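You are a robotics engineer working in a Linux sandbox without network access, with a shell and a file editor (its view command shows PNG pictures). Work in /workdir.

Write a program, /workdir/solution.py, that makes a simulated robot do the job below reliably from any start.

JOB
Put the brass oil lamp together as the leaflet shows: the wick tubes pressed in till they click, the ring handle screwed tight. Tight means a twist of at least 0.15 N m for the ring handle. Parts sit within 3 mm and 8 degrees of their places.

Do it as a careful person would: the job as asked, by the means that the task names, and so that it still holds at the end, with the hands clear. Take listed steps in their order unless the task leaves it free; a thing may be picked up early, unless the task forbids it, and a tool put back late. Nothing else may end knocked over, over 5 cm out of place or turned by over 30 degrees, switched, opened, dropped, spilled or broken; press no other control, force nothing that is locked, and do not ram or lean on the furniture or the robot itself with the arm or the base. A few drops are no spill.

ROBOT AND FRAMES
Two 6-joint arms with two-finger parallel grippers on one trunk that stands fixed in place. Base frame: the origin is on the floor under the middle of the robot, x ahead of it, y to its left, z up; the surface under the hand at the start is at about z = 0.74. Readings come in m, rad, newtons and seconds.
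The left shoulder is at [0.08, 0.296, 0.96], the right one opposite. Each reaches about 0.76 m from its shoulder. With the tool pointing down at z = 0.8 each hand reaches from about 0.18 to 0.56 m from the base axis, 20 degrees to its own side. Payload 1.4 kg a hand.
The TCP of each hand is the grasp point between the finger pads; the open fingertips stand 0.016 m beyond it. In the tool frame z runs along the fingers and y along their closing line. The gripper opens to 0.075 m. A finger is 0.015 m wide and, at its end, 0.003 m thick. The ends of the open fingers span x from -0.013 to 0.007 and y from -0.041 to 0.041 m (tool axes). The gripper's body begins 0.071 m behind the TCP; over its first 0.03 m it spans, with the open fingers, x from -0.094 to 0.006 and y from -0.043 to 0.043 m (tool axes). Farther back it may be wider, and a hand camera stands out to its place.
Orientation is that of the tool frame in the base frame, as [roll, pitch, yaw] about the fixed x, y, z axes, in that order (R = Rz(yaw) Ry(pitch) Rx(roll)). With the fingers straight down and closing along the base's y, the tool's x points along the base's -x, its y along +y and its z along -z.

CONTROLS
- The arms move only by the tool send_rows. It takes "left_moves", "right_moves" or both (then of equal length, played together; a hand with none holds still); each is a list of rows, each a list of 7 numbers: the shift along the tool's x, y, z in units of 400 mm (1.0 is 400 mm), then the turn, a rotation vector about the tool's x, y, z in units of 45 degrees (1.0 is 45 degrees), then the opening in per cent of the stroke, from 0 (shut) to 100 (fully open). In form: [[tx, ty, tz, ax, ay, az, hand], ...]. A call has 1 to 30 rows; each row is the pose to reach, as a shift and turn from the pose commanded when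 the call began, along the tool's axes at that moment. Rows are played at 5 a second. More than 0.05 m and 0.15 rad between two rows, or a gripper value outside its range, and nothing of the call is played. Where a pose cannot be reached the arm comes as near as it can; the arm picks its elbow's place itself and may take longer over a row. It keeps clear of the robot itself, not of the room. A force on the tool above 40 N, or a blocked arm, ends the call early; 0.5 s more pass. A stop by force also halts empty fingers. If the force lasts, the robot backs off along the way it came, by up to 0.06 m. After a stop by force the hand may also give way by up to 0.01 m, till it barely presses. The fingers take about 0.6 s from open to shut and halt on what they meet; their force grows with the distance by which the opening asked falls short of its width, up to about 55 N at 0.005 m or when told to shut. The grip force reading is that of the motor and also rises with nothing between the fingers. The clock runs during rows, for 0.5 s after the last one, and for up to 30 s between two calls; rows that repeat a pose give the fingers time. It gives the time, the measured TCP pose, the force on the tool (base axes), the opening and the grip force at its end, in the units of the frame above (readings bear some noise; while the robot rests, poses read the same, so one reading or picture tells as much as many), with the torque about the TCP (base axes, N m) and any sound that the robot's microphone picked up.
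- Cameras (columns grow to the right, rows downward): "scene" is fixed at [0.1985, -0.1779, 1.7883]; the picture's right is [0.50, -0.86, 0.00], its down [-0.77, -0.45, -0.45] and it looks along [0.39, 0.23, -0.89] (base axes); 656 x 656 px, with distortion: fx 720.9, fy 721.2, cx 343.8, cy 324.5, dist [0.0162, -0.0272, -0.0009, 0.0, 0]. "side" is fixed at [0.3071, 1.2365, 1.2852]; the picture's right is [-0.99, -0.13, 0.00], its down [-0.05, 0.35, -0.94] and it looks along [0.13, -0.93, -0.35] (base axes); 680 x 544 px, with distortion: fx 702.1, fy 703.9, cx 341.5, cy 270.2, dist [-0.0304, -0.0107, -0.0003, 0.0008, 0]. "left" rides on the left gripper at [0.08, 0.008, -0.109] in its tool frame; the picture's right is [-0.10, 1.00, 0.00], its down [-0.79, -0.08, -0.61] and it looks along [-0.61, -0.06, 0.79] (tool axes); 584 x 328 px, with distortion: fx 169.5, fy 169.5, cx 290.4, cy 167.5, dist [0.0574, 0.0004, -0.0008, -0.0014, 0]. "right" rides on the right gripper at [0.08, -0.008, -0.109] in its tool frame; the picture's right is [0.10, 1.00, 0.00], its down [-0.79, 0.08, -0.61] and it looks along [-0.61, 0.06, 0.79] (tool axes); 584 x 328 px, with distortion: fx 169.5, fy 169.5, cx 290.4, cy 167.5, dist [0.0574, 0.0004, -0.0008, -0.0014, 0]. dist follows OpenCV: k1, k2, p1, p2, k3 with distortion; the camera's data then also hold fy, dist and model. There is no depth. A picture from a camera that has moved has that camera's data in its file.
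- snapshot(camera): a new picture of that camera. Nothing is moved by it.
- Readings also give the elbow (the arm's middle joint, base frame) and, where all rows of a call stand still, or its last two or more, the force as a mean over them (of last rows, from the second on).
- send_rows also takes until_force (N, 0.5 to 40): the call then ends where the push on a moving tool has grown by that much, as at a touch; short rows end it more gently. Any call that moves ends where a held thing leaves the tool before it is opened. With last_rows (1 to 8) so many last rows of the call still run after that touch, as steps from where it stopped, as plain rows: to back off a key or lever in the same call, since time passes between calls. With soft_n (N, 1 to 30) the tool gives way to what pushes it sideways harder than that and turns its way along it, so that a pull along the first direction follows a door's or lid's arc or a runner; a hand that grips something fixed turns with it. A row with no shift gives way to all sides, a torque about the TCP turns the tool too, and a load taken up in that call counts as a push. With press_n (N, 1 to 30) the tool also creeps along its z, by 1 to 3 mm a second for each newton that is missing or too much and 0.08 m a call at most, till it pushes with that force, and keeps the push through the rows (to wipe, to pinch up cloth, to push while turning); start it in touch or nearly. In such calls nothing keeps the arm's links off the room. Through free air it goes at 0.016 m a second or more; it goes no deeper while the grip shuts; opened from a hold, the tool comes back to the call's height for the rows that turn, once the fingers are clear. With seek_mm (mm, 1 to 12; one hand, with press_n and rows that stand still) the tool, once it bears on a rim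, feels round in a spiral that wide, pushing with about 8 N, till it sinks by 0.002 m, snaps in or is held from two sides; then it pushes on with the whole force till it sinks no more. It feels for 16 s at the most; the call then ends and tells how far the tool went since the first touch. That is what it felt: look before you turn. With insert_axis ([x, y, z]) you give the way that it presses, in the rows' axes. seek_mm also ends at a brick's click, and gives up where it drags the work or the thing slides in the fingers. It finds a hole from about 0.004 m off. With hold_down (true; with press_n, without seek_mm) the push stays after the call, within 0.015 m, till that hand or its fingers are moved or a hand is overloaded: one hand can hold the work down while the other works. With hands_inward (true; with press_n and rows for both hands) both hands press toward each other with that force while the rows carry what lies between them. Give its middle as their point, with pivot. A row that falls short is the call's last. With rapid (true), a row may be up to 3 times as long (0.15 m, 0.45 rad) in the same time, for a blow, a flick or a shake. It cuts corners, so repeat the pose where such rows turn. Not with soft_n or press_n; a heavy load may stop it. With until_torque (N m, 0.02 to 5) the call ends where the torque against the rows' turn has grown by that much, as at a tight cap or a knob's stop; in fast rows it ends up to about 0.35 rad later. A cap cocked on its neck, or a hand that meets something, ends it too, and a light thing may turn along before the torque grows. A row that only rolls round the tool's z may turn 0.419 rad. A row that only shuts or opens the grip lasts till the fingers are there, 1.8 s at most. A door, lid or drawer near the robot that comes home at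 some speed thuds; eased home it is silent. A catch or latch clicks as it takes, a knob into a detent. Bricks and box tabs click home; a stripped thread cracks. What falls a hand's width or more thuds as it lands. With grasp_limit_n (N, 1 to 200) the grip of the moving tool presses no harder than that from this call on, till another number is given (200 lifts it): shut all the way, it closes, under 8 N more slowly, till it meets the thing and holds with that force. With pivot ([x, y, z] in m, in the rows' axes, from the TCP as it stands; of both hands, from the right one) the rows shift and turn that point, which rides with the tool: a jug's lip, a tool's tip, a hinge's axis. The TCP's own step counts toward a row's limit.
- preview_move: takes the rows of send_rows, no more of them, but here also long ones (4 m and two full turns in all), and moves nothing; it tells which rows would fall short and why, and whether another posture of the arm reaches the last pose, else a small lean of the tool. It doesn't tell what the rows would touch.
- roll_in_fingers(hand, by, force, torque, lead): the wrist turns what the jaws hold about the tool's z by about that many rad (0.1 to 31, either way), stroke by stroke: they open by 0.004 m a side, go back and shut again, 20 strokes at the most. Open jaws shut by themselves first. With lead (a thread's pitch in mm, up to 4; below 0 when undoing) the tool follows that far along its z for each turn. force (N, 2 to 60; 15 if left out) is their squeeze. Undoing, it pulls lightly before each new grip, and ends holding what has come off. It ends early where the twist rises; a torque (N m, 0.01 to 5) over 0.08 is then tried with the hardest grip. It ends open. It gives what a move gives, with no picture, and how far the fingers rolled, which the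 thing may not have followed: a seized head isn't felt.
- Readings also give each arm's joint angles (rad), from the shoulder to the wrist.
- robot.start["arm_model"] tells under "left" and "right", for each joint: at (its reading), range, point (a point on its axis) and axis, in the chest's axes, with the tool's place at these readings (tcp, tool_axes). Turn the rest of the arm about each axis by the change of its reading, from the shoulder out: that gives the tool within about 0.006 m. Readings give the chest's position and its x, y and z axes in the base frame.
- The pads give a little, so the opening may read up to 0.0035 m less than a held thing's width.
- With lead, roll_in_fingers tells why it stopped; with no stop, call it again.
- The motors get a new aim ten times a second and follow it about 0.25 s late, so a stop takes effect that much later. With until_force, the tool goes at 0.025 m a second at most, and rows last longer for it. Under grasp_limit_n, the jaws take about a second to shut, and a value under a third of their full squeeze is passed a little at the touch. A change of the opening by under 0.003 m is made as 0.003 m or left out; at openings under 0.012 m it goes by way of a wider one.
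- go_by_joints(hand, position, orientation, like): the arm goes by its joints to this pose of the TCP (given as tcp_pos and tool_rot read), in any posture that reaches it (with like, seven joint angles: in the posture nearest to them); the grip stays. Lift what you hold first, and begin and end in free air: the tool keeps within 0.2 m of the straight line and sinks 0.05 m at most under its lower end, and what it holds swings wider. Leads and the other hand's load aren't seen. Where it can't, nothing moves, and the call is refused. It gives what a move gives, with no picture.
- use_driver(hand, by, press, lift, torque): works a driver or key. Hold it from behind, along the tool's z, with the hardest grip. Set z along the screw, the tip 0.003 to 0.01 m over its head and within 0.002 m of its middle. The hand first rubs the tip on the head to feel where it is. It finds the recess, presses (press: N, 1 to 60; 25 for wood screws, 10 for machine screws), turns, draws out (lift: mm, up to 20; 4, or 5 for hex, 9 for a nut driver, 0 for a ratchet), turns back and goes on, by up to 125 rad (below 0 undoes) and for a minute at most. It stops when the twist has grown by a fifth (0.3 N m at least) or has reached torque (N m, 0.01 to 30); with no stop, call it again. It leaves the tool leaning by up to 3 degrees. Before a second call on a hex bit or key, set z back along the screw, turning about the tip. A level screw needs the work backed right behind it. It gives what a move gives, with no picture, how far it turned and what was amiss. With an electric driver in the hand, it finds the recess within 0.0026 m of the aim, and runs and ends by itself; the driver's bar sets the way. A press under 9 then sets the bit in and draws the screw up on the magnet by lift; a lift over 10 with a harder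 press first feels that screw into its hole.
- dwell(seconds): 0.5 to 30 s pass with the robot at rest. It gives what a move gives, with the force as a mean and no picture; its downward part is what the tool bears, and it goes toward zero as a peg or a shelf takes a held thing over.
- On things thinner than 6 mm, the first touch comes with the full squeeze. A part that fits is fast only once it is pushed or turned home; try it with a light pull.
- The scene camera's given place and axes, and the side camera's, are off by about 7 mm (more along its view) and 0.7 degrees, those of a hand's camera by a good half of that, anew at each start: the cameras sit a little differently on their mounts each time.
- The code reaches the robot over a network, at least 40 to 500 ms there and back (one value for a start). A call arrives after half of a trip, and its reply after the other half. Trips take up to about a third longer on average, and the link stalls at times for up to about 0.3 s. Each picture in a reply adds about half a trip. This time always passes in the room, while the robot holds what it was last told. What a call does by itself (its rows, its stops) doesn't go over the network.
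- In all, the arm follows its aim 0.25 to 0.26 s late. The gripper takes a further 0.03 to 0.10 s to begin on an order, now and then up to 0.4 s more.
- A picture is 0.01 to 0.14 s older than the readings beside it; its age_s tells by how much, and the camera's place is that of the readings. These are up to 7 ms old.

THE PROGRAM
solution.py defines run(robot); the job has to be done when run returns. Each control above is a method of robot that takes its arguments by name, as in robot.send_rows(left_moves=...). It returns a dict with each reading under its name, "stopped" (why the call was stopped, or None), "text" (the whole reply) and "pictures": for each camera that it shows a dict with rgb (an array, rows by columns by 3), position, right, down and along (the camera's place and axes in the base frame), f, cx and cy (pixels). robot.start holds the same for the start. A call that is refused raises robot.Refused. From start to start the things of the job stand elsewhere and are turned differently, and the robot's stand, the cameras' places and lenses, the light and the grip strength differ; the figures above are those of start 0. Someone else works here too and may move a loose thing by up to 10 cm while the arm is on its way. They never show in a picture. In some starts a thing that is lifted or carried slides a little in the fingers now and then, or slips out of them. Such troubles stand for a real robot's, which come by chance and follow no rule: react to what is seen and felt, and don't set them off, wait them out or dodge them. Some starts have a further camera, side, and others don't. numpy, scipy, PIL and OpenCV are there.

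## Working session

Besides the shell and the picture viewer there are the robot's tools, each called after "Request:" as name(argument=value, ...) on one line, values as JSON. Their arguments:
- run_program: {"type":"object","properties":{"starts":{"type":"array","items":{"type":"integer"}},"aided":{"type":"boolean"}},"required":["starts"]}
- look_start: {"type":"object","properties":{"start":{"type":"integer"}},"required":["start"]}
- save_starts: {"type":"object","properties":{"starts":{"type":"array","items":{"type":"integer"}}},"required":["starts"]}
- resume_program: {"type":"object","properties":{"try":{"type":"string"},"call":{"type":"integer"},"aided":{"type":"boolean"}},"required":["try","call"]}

Start 0 reads:
time: 0.0
left_tcp_pos: [0.316, 0.2376, 0.9663]
left_tool_rot: [-3.135, 0.009, 3.14]
left_wrist_force: [-0.2, -0.5, -0.1]
left_moment: [0.02, -0.02, -0.02]
left_grip_width: 0.0751
left_grasp_force: 0.0
left_joint angles: [0.202, 0.122, 0.0, 1.749, 1.262, 1.566, 0.201]
left_elbow: [0.1109, 0.289, 1.2219]
right_tcp_pos: [0.2734, -0.0199, 0.9658]
right_tool_rot: [-3.137, 0.007, -3.141]
right_wrist_force: [-0.5, 0.9, -0.1]
right_moment: [0.02, 0.01, 0.04]
right_grip_width: 0.0751
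right_grasp_force: 0.0
right_joint angles: [0.833, 0.421, 0.0, 1.368, 1.351, 1.58, 0.831]
right_elbow: [0.146, -0.206, 1.201]
chest position: [0.0001, -0.0, 0.96]
chest axes: [[1.0, -0.0004, 0.0], [0.0004, 1.0, 0.0], [0.0, 0.0, 1.0]]
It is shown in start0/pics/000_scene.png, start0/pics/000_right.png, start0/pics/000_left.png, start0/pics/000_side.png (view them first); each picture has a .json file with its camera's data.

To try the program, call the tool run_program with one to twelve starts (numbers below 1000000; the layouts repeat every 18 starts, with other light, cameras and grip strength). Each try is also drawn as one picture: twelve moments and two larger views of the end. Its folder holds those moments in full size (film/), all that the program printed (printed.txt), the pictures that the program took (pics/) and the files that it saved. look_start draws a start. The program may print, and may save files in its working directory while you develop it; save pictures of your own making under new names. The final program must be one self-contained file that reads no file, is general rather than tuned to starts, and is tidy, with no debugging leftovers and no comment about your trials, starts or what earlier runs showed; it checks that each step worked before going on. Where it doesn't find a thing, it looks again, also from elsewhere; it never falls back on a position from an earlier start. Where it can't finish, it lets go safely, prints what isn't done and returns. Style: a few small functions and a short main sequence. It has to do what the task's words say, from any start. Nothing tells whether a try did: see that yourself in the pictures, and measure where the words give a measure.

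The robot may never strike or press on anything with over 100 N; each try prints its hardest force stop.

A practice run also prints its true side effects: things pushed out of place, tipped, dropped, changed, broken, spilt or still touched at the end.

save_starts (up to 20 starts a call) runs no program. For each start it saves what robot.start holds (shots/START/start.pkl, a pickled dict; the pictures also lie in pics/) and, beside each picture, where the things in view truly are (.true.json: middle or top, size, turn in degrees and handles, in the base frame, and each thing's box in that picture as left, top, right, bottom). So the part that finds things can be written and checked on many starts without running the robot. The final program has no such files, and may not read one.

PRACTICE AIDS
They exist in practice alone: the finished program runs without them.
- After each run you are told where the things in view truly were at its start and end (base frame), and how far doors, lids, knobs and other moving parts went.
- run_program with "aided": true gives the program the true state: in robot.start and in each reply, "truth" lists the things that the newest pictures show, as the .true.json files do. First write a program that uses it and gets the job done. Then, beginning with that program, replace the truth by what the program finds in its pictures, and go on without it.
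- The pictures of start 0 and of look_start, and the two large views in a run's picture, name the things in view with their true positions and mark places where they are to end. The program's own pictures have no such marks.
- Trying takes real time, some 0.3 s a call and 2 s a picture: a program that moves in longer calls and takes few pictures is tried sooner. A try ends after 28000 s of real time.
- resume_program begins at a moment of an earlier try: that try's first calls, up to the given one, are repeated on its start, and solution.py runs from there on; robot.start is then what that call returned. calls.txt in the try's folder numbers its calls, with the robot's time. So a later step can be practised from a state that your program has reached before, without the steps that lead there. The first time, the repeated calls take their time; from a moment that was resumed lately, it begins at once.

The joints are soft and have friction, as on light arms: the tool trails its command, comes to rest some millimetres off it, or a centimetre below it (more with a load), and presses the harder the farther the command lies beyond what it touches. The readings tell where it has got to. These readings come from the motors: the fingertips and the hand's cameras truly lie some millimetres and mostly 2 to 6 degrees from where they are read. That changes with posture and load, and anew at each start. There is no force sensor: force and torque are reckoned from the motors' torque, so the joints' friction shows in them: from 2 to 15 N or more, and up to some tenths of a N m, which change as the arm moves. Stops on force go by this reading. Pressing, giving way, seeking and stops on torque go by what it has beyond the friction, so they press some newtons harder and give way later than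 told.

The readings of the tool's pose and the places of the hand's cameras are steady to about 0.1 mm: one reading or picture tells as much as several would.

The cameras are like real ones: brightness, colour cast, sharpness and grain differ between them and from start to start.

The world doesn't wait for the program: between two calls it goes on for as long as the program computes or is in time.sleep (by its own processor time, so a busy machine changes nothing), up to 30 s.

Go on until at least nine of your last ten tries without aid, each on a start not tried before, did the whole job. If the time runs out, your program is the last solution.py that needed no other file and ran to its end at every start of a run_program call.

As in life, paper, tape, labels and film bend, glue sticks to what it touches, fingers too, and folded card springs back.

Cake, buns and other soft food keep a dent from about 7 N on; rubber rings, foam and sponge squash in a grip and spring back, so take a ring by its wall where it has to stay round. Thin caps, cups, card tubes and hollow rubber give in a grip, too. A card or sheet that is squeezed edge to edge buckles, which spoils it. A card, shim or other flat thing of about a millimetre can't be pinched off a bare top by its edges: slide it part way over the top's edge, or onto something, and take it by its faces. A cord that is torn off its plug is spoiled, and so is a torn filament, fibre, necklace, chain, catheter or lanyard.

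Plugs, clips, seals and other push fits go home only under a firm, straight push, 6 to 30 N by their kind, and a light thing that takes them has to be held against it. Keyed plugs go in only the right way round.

```bash
cd /workdir; ls -laR . | head -60; cat start0/pics/*.json; nproc; free -g
```

```text
.:
total 16
drwxr-xr-x  4 agent agent 4096 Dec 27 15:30 .
drwxr-xr-x 22 root  root  4096 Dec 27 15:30 ..
drwxr-xr-x  2 agent agent 4096 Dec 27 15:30 pics
drwxr-xr-x  3 agent agent 4096 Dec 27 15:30 start0

./pics:
total 8
drwxr-xr-x 2 agent agent 4096 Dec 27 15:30 .
drwxr-xr-x 4 agent agent 4096 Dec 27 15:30 ..

./start0:
total 12
drwxr-xr-x 3 agent agent 4096 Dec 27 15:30 .
drwxr-xr-x 4 agent agent 4096 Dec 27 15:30 ..
drwxr-xr-x 2 agent agent 4096 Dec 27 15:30 pics

./start0/pics:
total 1560
drwxr-xr-x 2 agent agent   4096 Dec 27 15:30 .
drwxr-xr-x 3 agent agent   4096 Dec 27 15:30 ..
-rw-r--r-- 1 agent agent    278 Jan  1  1970 000_left.json
-rw-r--r-- 1 agent agent 241126 Jan  1  1970 000_left.png
-rw-r--r-- 1 agent agent    278 Jan  1  1970 000_right.json
-rw-r--r-- 1 agent agent 269595 Jan  1  1970 000_right.png
-rw-r--r-- 1 agent agent    273 Jan  1  1970 000_scene.json
-rw-r--r-- 1 agent agent 500704 Jan  1  1970 000_scene.png
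-rw-r--r-- 1 agent agent    276 Jan  1  1970 000_side.json
-rw-r--r-- 1 agent agent 554280 Jan  1  1970 000_side.png
{"position": [0.2343, 0.2466, 1.0759], "right": [0.0987, 0.9951, -0.0043], "down": [0.781, -0.0748, 0.6201], "along": [0.6167, -0.0646, -0.7846], "f": 169.5, "cx": 290.4, "cy": 167.5, "fy": 169.5, "dist": [0.0574, 0.0004, -0.0008, -0.0014, 0], "model": "radial", "age_s": 0.035}{"position": [0.1917, -0.0272, 1.0732], "right": [-0.0981, 0.9952, -0.0041], "down": [0.7821, 0.0796, 0.6181], "along": [0.6155, 0.0573, -0.786], "f": 169.5, "cx": 290.4, "cy": 167.5, "fy": 169.5, "dist": [0.0574, 0.0004, -0.0008, -0.0014, 0], "model": "radial", "age_s": 0.035}{"position": [0.1985, -0.1779, 1.7883], "right": [0.5017, -0.865, 0.0], "down": [-0.7711, -0.4472, -0.4531], "along": [0.392, 0.2273, -0.8914], "f": 720.9, "cx": 343.8, "cy": 324.5, "fy": 721.2, "dist": [0.0162, -0.0272, -0.0009, 0.0, 0], "model": "radial", "age_s": 0.034}{"position": [0.3071, 1.2365, 1.2852], "right": [-0.991, -0.134, 0.0], "down": [-0.0472, 0.349, -0.9359], "along": [0.1254, -0.9275, -0.3522], "f": 702.1, "cx": 341.5, "cy": 270.2, "fy": 703.9, "dist": [-0.0304, -0.0107, -0.0003, 0.0008, 0], "model": "radial", "age_s": 0.051}2
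               total        used        free      shared  buff/cache   available
Mem:               3           0           3           0           0           3
Swap:              0           0           0
```

View /workdir/start0/pics/000_scene.png

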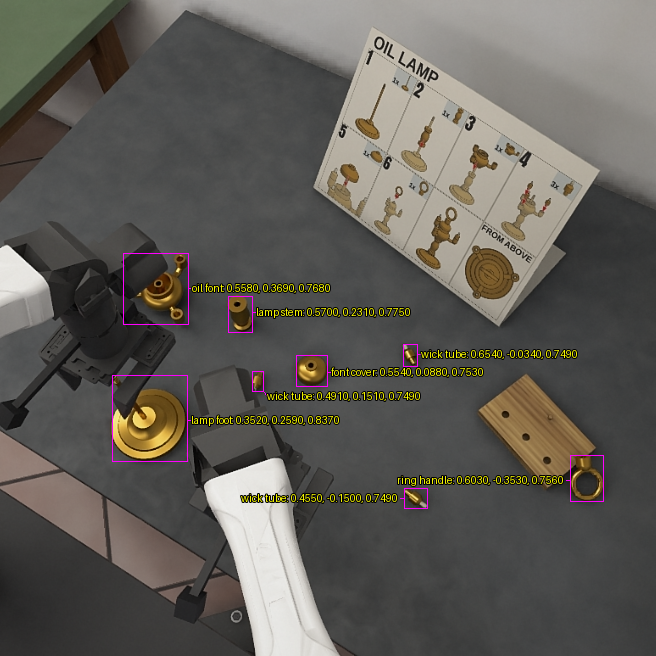

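View /workdir/start0/pics/000_right.png

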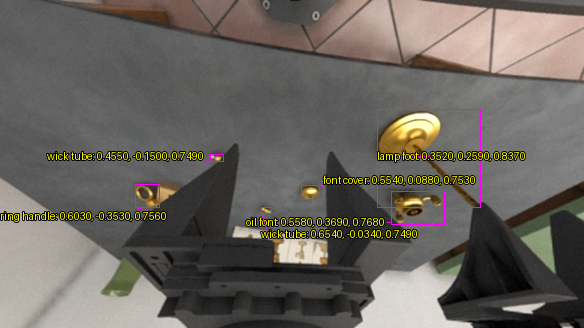

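View /workdir/start0/pics/000_left.png

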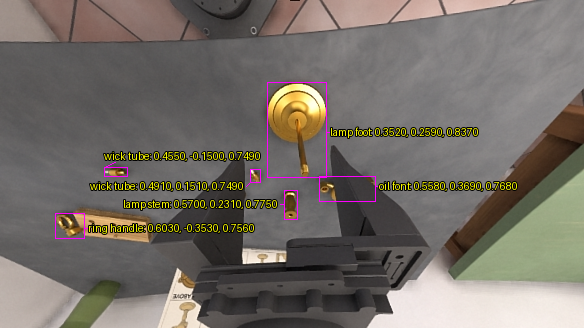

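View /workdir/start0/pics/000_side.png

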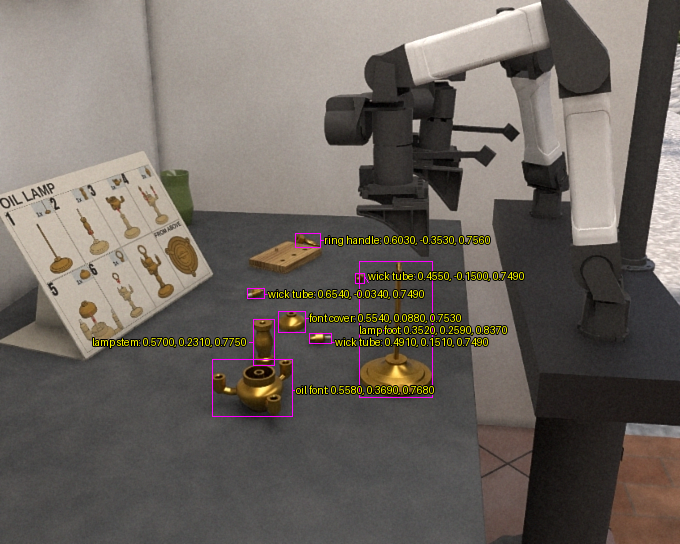

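Request:
save_starts(starts=[0,1,2,3,4,5,6,7,8,9,10,11,12,13,14,15,16,17])

```text
shots/0: start.pkl, pics/000_scene.true.json, pics/000_right.true.json, pics/000_left.true.json, pics/000_side.true.json
shots/1: start.pkl, pics/000_scene.true.json, pics/000_right.true.json, pics/000_left.true.json, pics/000_side.true.json
shots/2: start.pkl, pics/000_scene.true.json, pics/000_right.true.json, pics/000_left.true.json, pics/000_side.true.json
shots/3: start.pkl, pics/000_scene.true.json, pics/000_right.true.json, pics/000_left.true.json, pics/000_side.true.json
shots/4: start.pkl, pics/000_scene.true.json, pics/000_right.true.json, pics/000_left.true.json, pics/000_side.true.json
shots/5: start.pkl, pics/000_scene.true.json, pics/000_right.true.json, pics/000_left.true.json, pics/000_side.true.json
shots/6: start.pkl, pics/000_scene.true.json, pics/000_right.true.json, pics/000_left.true.json, pics/000_side.true.json
shots/7: start.pkl, pics/000_scene.true.json, pics/000_right.true.json, pics/000_left.true.json, pics/000_side.true.json
shots/8: start.pkl, pics/000_scene.true.json, pics/000_right.true.json, pics/000_left.true.json, pics/000_side.true.json
shots/9: start.pkl, pics/000_scene.true.json, pics/000_right.true.json, pics/000_left.true.json, pics/000_side.true.json
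shots/10: start.pkl, pics/000_scene.true.json, pics/000_right.true.json, pics/000_left.true.json, pics/000_side.true.json
shots/11: start.pkl, pics/000_scene.true.json, pics/000_right.true.json, pics/000_left.true.json, pics/000_side.true.json
shots/12: start.pkl, pics/000_scene.true.json, pics/000_right.true.json, pics/000_left.true.json, pics/000_side.true.json
shots/13: start.pkl, pics/000_scene.true.json, pics/000_right.true.json, pics/000_left.true.json, pics/000_side.true.json
shots/14: start.pkl, pics/000_scene.true.json, pics/000_right.true.json, pics/000_left.true.json, pics/000_side.true.json
shots/15: start.pkl, pics/000_scene.true.json, pics/000_right.true.json, pics/000_left.true.json, pics/000_side.true.json
shots/16: start.pkl, pics/000_scene.true.json, pics/000_right.true.json, pics/000_left.true.json, pics/000_side.true.json
shots/17: start.pkl, pics/000_scene.true.json, pics/000_right.true.json, pics/000_left.true.json, pics/000_side.true.json
```

```bash
cd /workdir; ls shots/0 shots/0/pics; cat shots/0/pics/000_scene.true.json; echo; python -c "
import pickle,numpy as np
np.set_printoptions(precision=4,suppress=True)
d=pickle.load(open('shots/0/start.pkl','rb'))
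for k,v in d.items():
    if k=='pictures':
        for c,p in v.items(): print(c,{a:(b if a!='rgb' else b.shape) for a,b in p.items()})
    else: print(k,repr(v))
"; python -V; pip list 2>/dev/null
```

```text
shots/0:
pics
start.pkl

shots/0/pics:
000_left.json
000_left.png
000_left.true.json
000_right.json
000_right.png
000_right.true.json
000_scene.json
000_scene.png
000_scene.true.json
000_side.json
000_side.png
000_side.true.json
{"time_s": 0.0, "things": [{"name": "lamp foot", "centre": [0.352, 0.259, 0.837], "size": [0.114, 0.114, 0.194], "yaw": -109.0, "tilt": 0, "foot_top_z": [0.74, 0.934], "box": [112, 375, 187, 461]}, {"name": "lamp stem", "centre": [0.57, 0.231, 0.775], "size": [0.031, 0.031, 0.07], "yaw": 56.0, "tilt": 0, "foot_top_z": [0.74, 0.81], "box": [228, 296, 252, 332]}, {"name": "oil font", "centre": [0.558, 0.369, 0.768], "size": [0.123, 0.109, 0.056], "yaw": 93.0, "tilt": 0, "foot_top_z": [0.74, 0.796], "box": [123, 253, 188, 324]}, {"name": "font cover", "centre": [0.554, 0.088, 0.753], "size": [0.05, 0.05, 0.025], "yaw": 105.0, "tilt": 0, "foot_top_z": [0.74, 0.765], "box": [296, 355, 327, 386]}, {"name": "wick tube", "centre": [0.654, -0.034, 0.749], "size": [0.018, 0.018, 0.038], "yaw": 53.0, "tilt": 90, "foot_top_z": [0.74, 0.758], "box": [403, 344, 417, 366]}, {"name": "wick tube", "centre": [0.491, 0.151, 0.749], "size": [0.018, 0.018, 0.038], "yaw": -164.0, "tilt": 90, "foot_top_z": [0.74, 0.758], "box": [252, 371, 263, 391]}, {"name": "wick tube", "centre": [0.455, -0.15, 0.749], "size": [0.018, 0.018, 0.038], "yaw": -99.0, "tilt": 90, "foot_top_z": [0.74, 0.758], "box": [404, 488, 427, 508]}, {"name": "ring handle", "centre": [0.603, -0.353, 0.756], "size": [0.053, 0.022, 0.066], "yaw": -51.0, "tilt": 117, "foot_top_z": [0.732, 0.781],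 "box": [570, 455, 603, 501]}]}
stopped None
text 'time: 0.0\nleft_tcp_pos: [0.316, 0.2376, 0.9663]\nleft_tool_rot: [-3.135, 0.009, 3.14]\nleft_wrist_force: [-0.2, -0.5, -0.1]\nleft_moment: [0.02, -0.02, -0.02]\nleft_grip_width: 0.0751\nleft_grasp_force: 0.0\nleft_joint angles: [0.202, 0.122, 0.0, 1.749, 1.262, 1.566, 0.201]\nleft_elbow: [0.1109, 0.289, 1.2219]\nright_tcp_pos: [0.2734, -0.0199, 0.9658]\nright_tool_rot: [-3.137, 0.007, -3.141]\nright_wrist_force: [-0.5, 0.9, -0.1]\nright_moment: [0.02, 0.01, 0.04]\nright_grip_width: 0.0751\nright_grasp_force: 0.0\nright_joint angles: [0.833, 0.421, 0.0, 1.368, 1.351, 1.58, 0.831]\nright_elbow: [0.146, -0.206, 1.201]\nchest position: [0.0001, -0.0, 0.96]\nchest axes: [[1.0, -0.0004, 0.0], [0.0004, 1.0, 0.0], [0.0, 0.0, 1.0]]'
time 0.0
left_tcp_pos [0.316, 0.2376, 0.9663]
left_tool_rot [-3.135, 0.009, 3.14]
left_wrist_force [-0.2, -0.5, -0.1]
left_moment [0.02, -0.02, -0.02]
left_grip_width 0.0751
left_grasp_force 0.0
left_joint angles [0.202, 0.122, 0.0, 1.749, 1.262, 1.566, 0.201]
left_elbow [0.1109, 0.289, 1.2219]
right_tcp_pos [0.2734, -0.0199, 0.9658]
right_tool_rot [-3.137, 0.007, -3.141]
right_wrist_force [-0.5, 0.9, -0.1]
right_moment [0.02, 0.01, 0.04]
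right_grip_width 0.0751
right_grasp_force 0.0
right_joint angles [0.833, 0.421, 0.0, 1.368, 1.351, 1.58, 0.831]
right_elbow [0.146, -0.206, 1.201]
chest position [0.0001, -0.0, 0.96]
chest axes [[1.0, -0.0004, 0.0], [0.0004, 1.0, 0.0], [0.0, 0.0, 1.0]]
scene {'position': array([ 0.1985, -0.1779,  1.7883]), 'right': array([ 0.5017, -0.865 ,  0.    ]), 'down': array([-0.7711, -0.4472, -0.4531]), 'along': array([ 0.392 ,  0.2273, -0.8914]), 'f': 720.9, 'cx': 343.8, 'cy': 324.5, 'fy': 721.2, 'dist': array([ 0.0162, -0.0272, -0.0009,  0.    ,  0.    ]), 'model': 'radial', 'age_s': 0.034, 'rgb': (656, 656, 3)}
right {'position': array([ 0.1917, -0.0272,  1.0732]), 'right': array([-0.0981,  0.9952, -0.0041]), 'down': array([0.7821, 0.0796, 0.6181]), 'along': array([ 0.6155,  0.0573, -0.786 ]), 'f': 169.5, 'cx': 290.4, 'cy': 167.5, 'fy': 169.5, 'dist': array([ 0.0574,  0.0004, -0.0008, -0.0014,  0.    ]), 'model': 'radial', 'age_s': 0.035, 'rgb': (328, 584, 3)}
left {'position': array([0.2343, 0.2466, 1.0759]), 'right': array([ 0.0987,  0.9951, -0.0043]), 'down': array([ 0.781 , -0.0748,  0.6201]), 'along': array([ 0.6167, -0.0646, -0.7846]), 'f': 169.5, 'cx': 290.4, 'cy': 167.5, 'fy': 169.5, 'dist': array([ 0.0574,  0.0004, -0.0008, -0.0014,  0.    ]), 'model': 'radial', 'age_s': 0.035, 'rgb': (328, 584, 3)}
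side {'position': array([0.3071, 1.2365, 1.2852]), 'right': array([-0.991, -0.134,  0.   ]), 'down': array([-0.0472,  0.349 , -0.9359]), 'along': array([ 0.1254, -0.9275, -0.3522]), 'f': 702.1, 'cx': 341.5, 'cy': 270.2, 'fy': 703.9, 'dist': array([-0.0304, -0.0107, -0.0003,  0.0008,  0.    ]), 'model': 'radial', 'age_s': 0.051, 'rgb': (544, 680, 3)}
arm_model {'left': {'at': [0.20228, 0.12165, 0.0, 1.74917, 1.261, 1.56591, 0.20089], 'range': [[-2.58309, 3.01942], [-1.53589, 2.05949], [0.0, 0.0], [0.03491, 3.05433], [-1.53589, 1.53589], [0.03491, 3.10669], [-2.05949, 2.05949]], 'point': [[0.06, 0.3, -0.0409], [0.0796, 0.296, 0.0], [0.0796, 0.296, 0.0], [0.111, 0.2895, 0.2621], [0.3576, 0.2389, 0.247], [0.397, 0.2309, 0.1734], [0.3586, 0.2386, 0.1377]], 'axis': [[0.0, 0.0, -1.0], [0.2009, 0.9796, 0.0], [0.0, 0.0, 0.0], [0.2009, 0.9796, 0.0], [0.2009, 0.9796, 0.0], [0.9796, -0.2009, 0.0098], [-0.0086, 0.0067, 0.9999]], 'slides': [False, False, False, False, False, False, False], 'tcp': [0.3158, 0.2378, 0.0063], 'tool_axes': [[-1.0, 0.0014, -0.0086], [0.0015, 1.0, -0.0067], [0.0086, -0.0067, -0.9999]]}, 'right': {'at': [0.83182, 0.4208, 0.0, 1.36834, 1.35088, 1.57935, 0.8313], 'range': [[-2.58309, 3.01942], [-1.53589, 2.05949], [0.0, 0.0], [0.03491, 3.05433], [-1.53589, 1.53589], [0.03491, 3.10669], [-2.05949, 2.05949]], 'point': [[0.06, -0.3, -0.0409], [0.0735, -0.2852, 0.0], [0.0735, -0.2852, 0.0], [0.1461, -0.2055, 0.241], [0.3159, -0.0191, 0.2464], [0.3426, 0.0102, 0.1725], [0.3163, -0.0192, 0.1371]], 'axis': [[0.0, 0.0, 1.0], [-0.7392, 0.6735, 0.0], [0.0, 0.0, 0.0], [-0.7392, 0.6735, 0.0], [-0.7392, 0.6735, 0.0], [-0.6735, -0.7392, -0.0014], [0.0072, -0.0047, -1.0]], 'slides': [False, False, False, False, False, False, False], 'tcp': [0.2732, -0.0198, 0.0058], 'tool_axes':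 [[-1.0, -0.0006, -0.0072], [-0.0006, 1.0, -0.0047], [0.0072, -0.0047, -1.0]]}}
Python 3.13.15
```

```bash
cd /workdir; python -c "
import numpy,scipy,cv2,PIL;print(numpy.__version__,scipy.__version__,cv2.__version__,PIL.__version__)
"; python -c "import torch" ; python -c "import matplotlib"; python -c "import sklearn"; python -c "import numba"; which gcc cc g++ clang
mkdir -p tmp; cat > tmp/mont.py <<'E'
import pickle,cv2,numpy as np,sys
ims=[]
for s in range(18):
    d=pickle.load(open(f'shots/{s}/start.pkl','rb'))
    im=d['pictures']['scene']['rgb'][:,:,::-1].copy()
    cv2.putText(im,str(s),(5,25),0,0.9,(0,255,0),2)
    ims.append(im); print(s,im.shape,list(d['pictures']), d['pictures']['scene']['position'],d['pictures']['scene']['along'],d['pictures']['scene']['f'], d['pictures']['left']['rgb'].shape,d['pictures']['left']['f'],d['left_tcp_pos'],d['right_tcp_pos'])
H=max(i.shape[0] for i in ims);W=max(i.shape[1] for i in ims)
ims=[cv2.copyMakeBorder(i,0,H-i.shape[0],0,W-i.shape[1],0) for i in ims]
for k in range(3):
    cv2.imwrite(f'tmp/m{k}.png',np.vstack([np.hstack(ims[6*k:6*k+3]),np.hstack(ims[6*k+3:6*k+6])]))
E
python tmp/mont.py
```

```text
2.3.5 1.16.1 4.12.0 12.3.0
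0 (656, 656, 3) ['scene', 'right', 'left', 'side'] [ 0.1985 -0.1779  1.7883] [ 0.392   0.2273 -0.8914] 720.9 (328, 584, 3) 169.5 [0.316, 0.2376, 0.9663] [0.2734, -0.0199, 0.9658]
1 (656, 656, 3) ['scene', 'right', 'left', 'side'] [ 0.1231 -0.1966  1.717 ] [ 0.2602  0.2309 -0.9375] 688.9 (328, 584, 3) 169.5 [0.344, 0.1943, 0.966] [0.2809, -0.435, 0.9627]
2 (656, 656, 3) ['scene', 'right', 'left', 'side'] [ 0.7839 -0.2104  2.0379] [-0.3254  0.1088 -0.9393] 912.2 (328, 584, 3) 169.5 [0.3162, 0.1042, 0.9668] [0.2875, -0.1683, 1.026]
3 (656, 656, 3) ['scene', 'right', 'left', 'side'] [ 0.357  -0.0592  1.7545] [ 0.0532  0.1054 -0.993 ] 545.5 (328, 584, 3) 169.5 [0.3275, 0.2215, 0.9661] [0.3114, -0.1294, 0.9696]
4 (656, 656, 3) ['scene', 'right', 'left', 'side'] [ 0.2657 -0.2072  1.7603] [ 0.1219  0.1717 -0.9776] 599.7 (328, 584, 3) 169.5 [0.3131, 0.2388, 0.9661] [0.2992, -0.3951, 0.9625]
5 (656, 656, 3) ['scene', 'right', 'left', 'side'] [0.2325 0.1954 1.7479] [ 0.2626 -0.1    -0.9597] 781.1 (328, 584, 3) 169.5 [0.348, 0.3012, 0.9654] [0.2699, -0.0447, 0.9655]
6 (656, 656, 3) ['scene', 'right', 'left', 'side'] [0.8579 0.3426 2.0479] [-0.3625 -0.1756 -0.9153] 912.2 (328, 584, 3) 169.5 [0.354, 0.2602, 0.965] [0.2681, -0.0528, 0.966]
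7 (656, 656, 3) ['scene', 'right', 'left', 'side'] [0.115  0.0574 2.1067] [ 0.2655 -0.1913 -0.945 ] 832.9 (328, 584, 3) 169.5 [0.27, 0.0454, 0.9663] [0.2352, -0.4912, 1.0243]
8 (656, 656, 3) ['scene', 'right', 'left', 'side'] [0.4901 0.0595 2.1691] [-0.0996 -0.0084 -0.995 ] 816.6 (328, 584, 3) 169.5 [0.3111, 0.2431, 0.9653] [0.2958, -0.4083, 0.964]
9 (656, 656, 3) ['scene', 'right', 'left', 'side'] [ 0.0805 -0.0138  1.7919] [ 0.293   0.0527 -0.9547] 769.4 (328, 584, 3) 169.5 [0.3006, 0.1448, 1.0142] [0.308, -0.126, 0.9668]
10 (656, 656, 3) ['scene', 'right', 'left', 'side'] [0.5987 0.2822 1.7056] [-0.0935 -0.342  -0.935 ] 667.8 (328, 584, 3) 169.5 [0.3172, 0.1, 0.9657] [0.3371, -0.2051, 0.9653]
11 (656, 656, 3) ['scene', 'right', 'left', 'side'] [ 0.3359 -0.3145  1.7671] [ 0.1508  0.3747 -0.9148] 623.0 (328, 584, 3) 169.5 [0.3319, 0.2645, 0.9979] [0.2838, -0.4255, 0.9628]
12 (656, 656, 3) ['scene', 'right', 'left', 'side'] [ 0.4475 -0.0864  1.8436] [ 0.0443  0.1048 -0.9935] 556.2 (328, 584, 3) 169.5 [0.3369, 0.2069, 0.9661] [0.2501, -0.1115, 1.0249]
13 (656, 656, 3) ['scene', 'right', 'left', 'side'] [0.6131 0.0807 1.7915] [-0.2212 -0.0071 -0.9752] 684.9 (328, 584, 3) 169.5 [0.3364, 0.2083, 0.9668] [0.3035, -0.1366, 0.9928]
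14 (656, 656, 3) ['scene', 'right', 'left', 'side'] [0.2748 0.0713 1.8092] [ 0.1902 -0.1747 -0.9661] 683.8 (328, 584, 3) 169.5 [0.2675, 0.0542, 0.9874] [0.3007, -0.2522, 0.9933]
15 (656, 656, 3) ['scene', 'right', 'left', 'side'] [ 0.4955 -0.0247  1.7641] [-0.0455  0.1539 -0.987 ] 641.2 (328, 584, 3) 169.5 [0.3271, 0.2202, 0.9879] [0.272, -0.032, 0.966]
16 (656, 656, 3) ['scene', 'right', 'left', 'side'] [0.3837 0.0336 1.7849] [ 0.1508 -0.1268 -0.9804] 721.2 (328, 584, 3) 169.5 [0.2654, 0.0617, 0.9667] [0.3162, -0.2352, 1.0208]
17 (656, 656, 3) ['scene', 'right', 'left', 'side'] [0.2708 0.0349 1.7718] [ 0.1371 -0.0956 -0.9859] 695.1 (328, 584, 3) 169.5 [0.3163, 0.1056, 0.9668] [0.2533, -0.4758, 1.0276]Traceback (most recent call last):
  File "<string>", line 1, in <module>
    import torch
ModuleNotFoundError: No module named 'torch'
Traceback (most recent call last):
  File "<string>", line 1, in <module>
    import matplotlib
ModuleNotFoundError: No module named 'matplotlib'
Traceback (most recent call last):
  File "<string>", line 1, in <module>
    import sklearn
ModuleNotFoundError: No module named 'sklearn'
Traceback (most recent call last):
  File "<string>", line 1, in <module>
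    import numba
ModuleNotFoundError: No module named 'numba'
which: no gcc in (/usr/local/sbin:/usr/local/bin:/usr/sbin:/usr/bin:/sbin:/bin)
which: no cc in (/usr/local/sbin:/usr/local/bin:/usr/sbin:/usr/bin:/sbin:/bin)
which: no g++ in (/usr/local/sbin:/usr/local/bin:/usr/sbin:/usr/bin:/sbin:/bin)
which: no clang in (/usr/local/sbin:/usr/local/bin:/usr/sbin:/usr/bin:/sbin:/bin)
```

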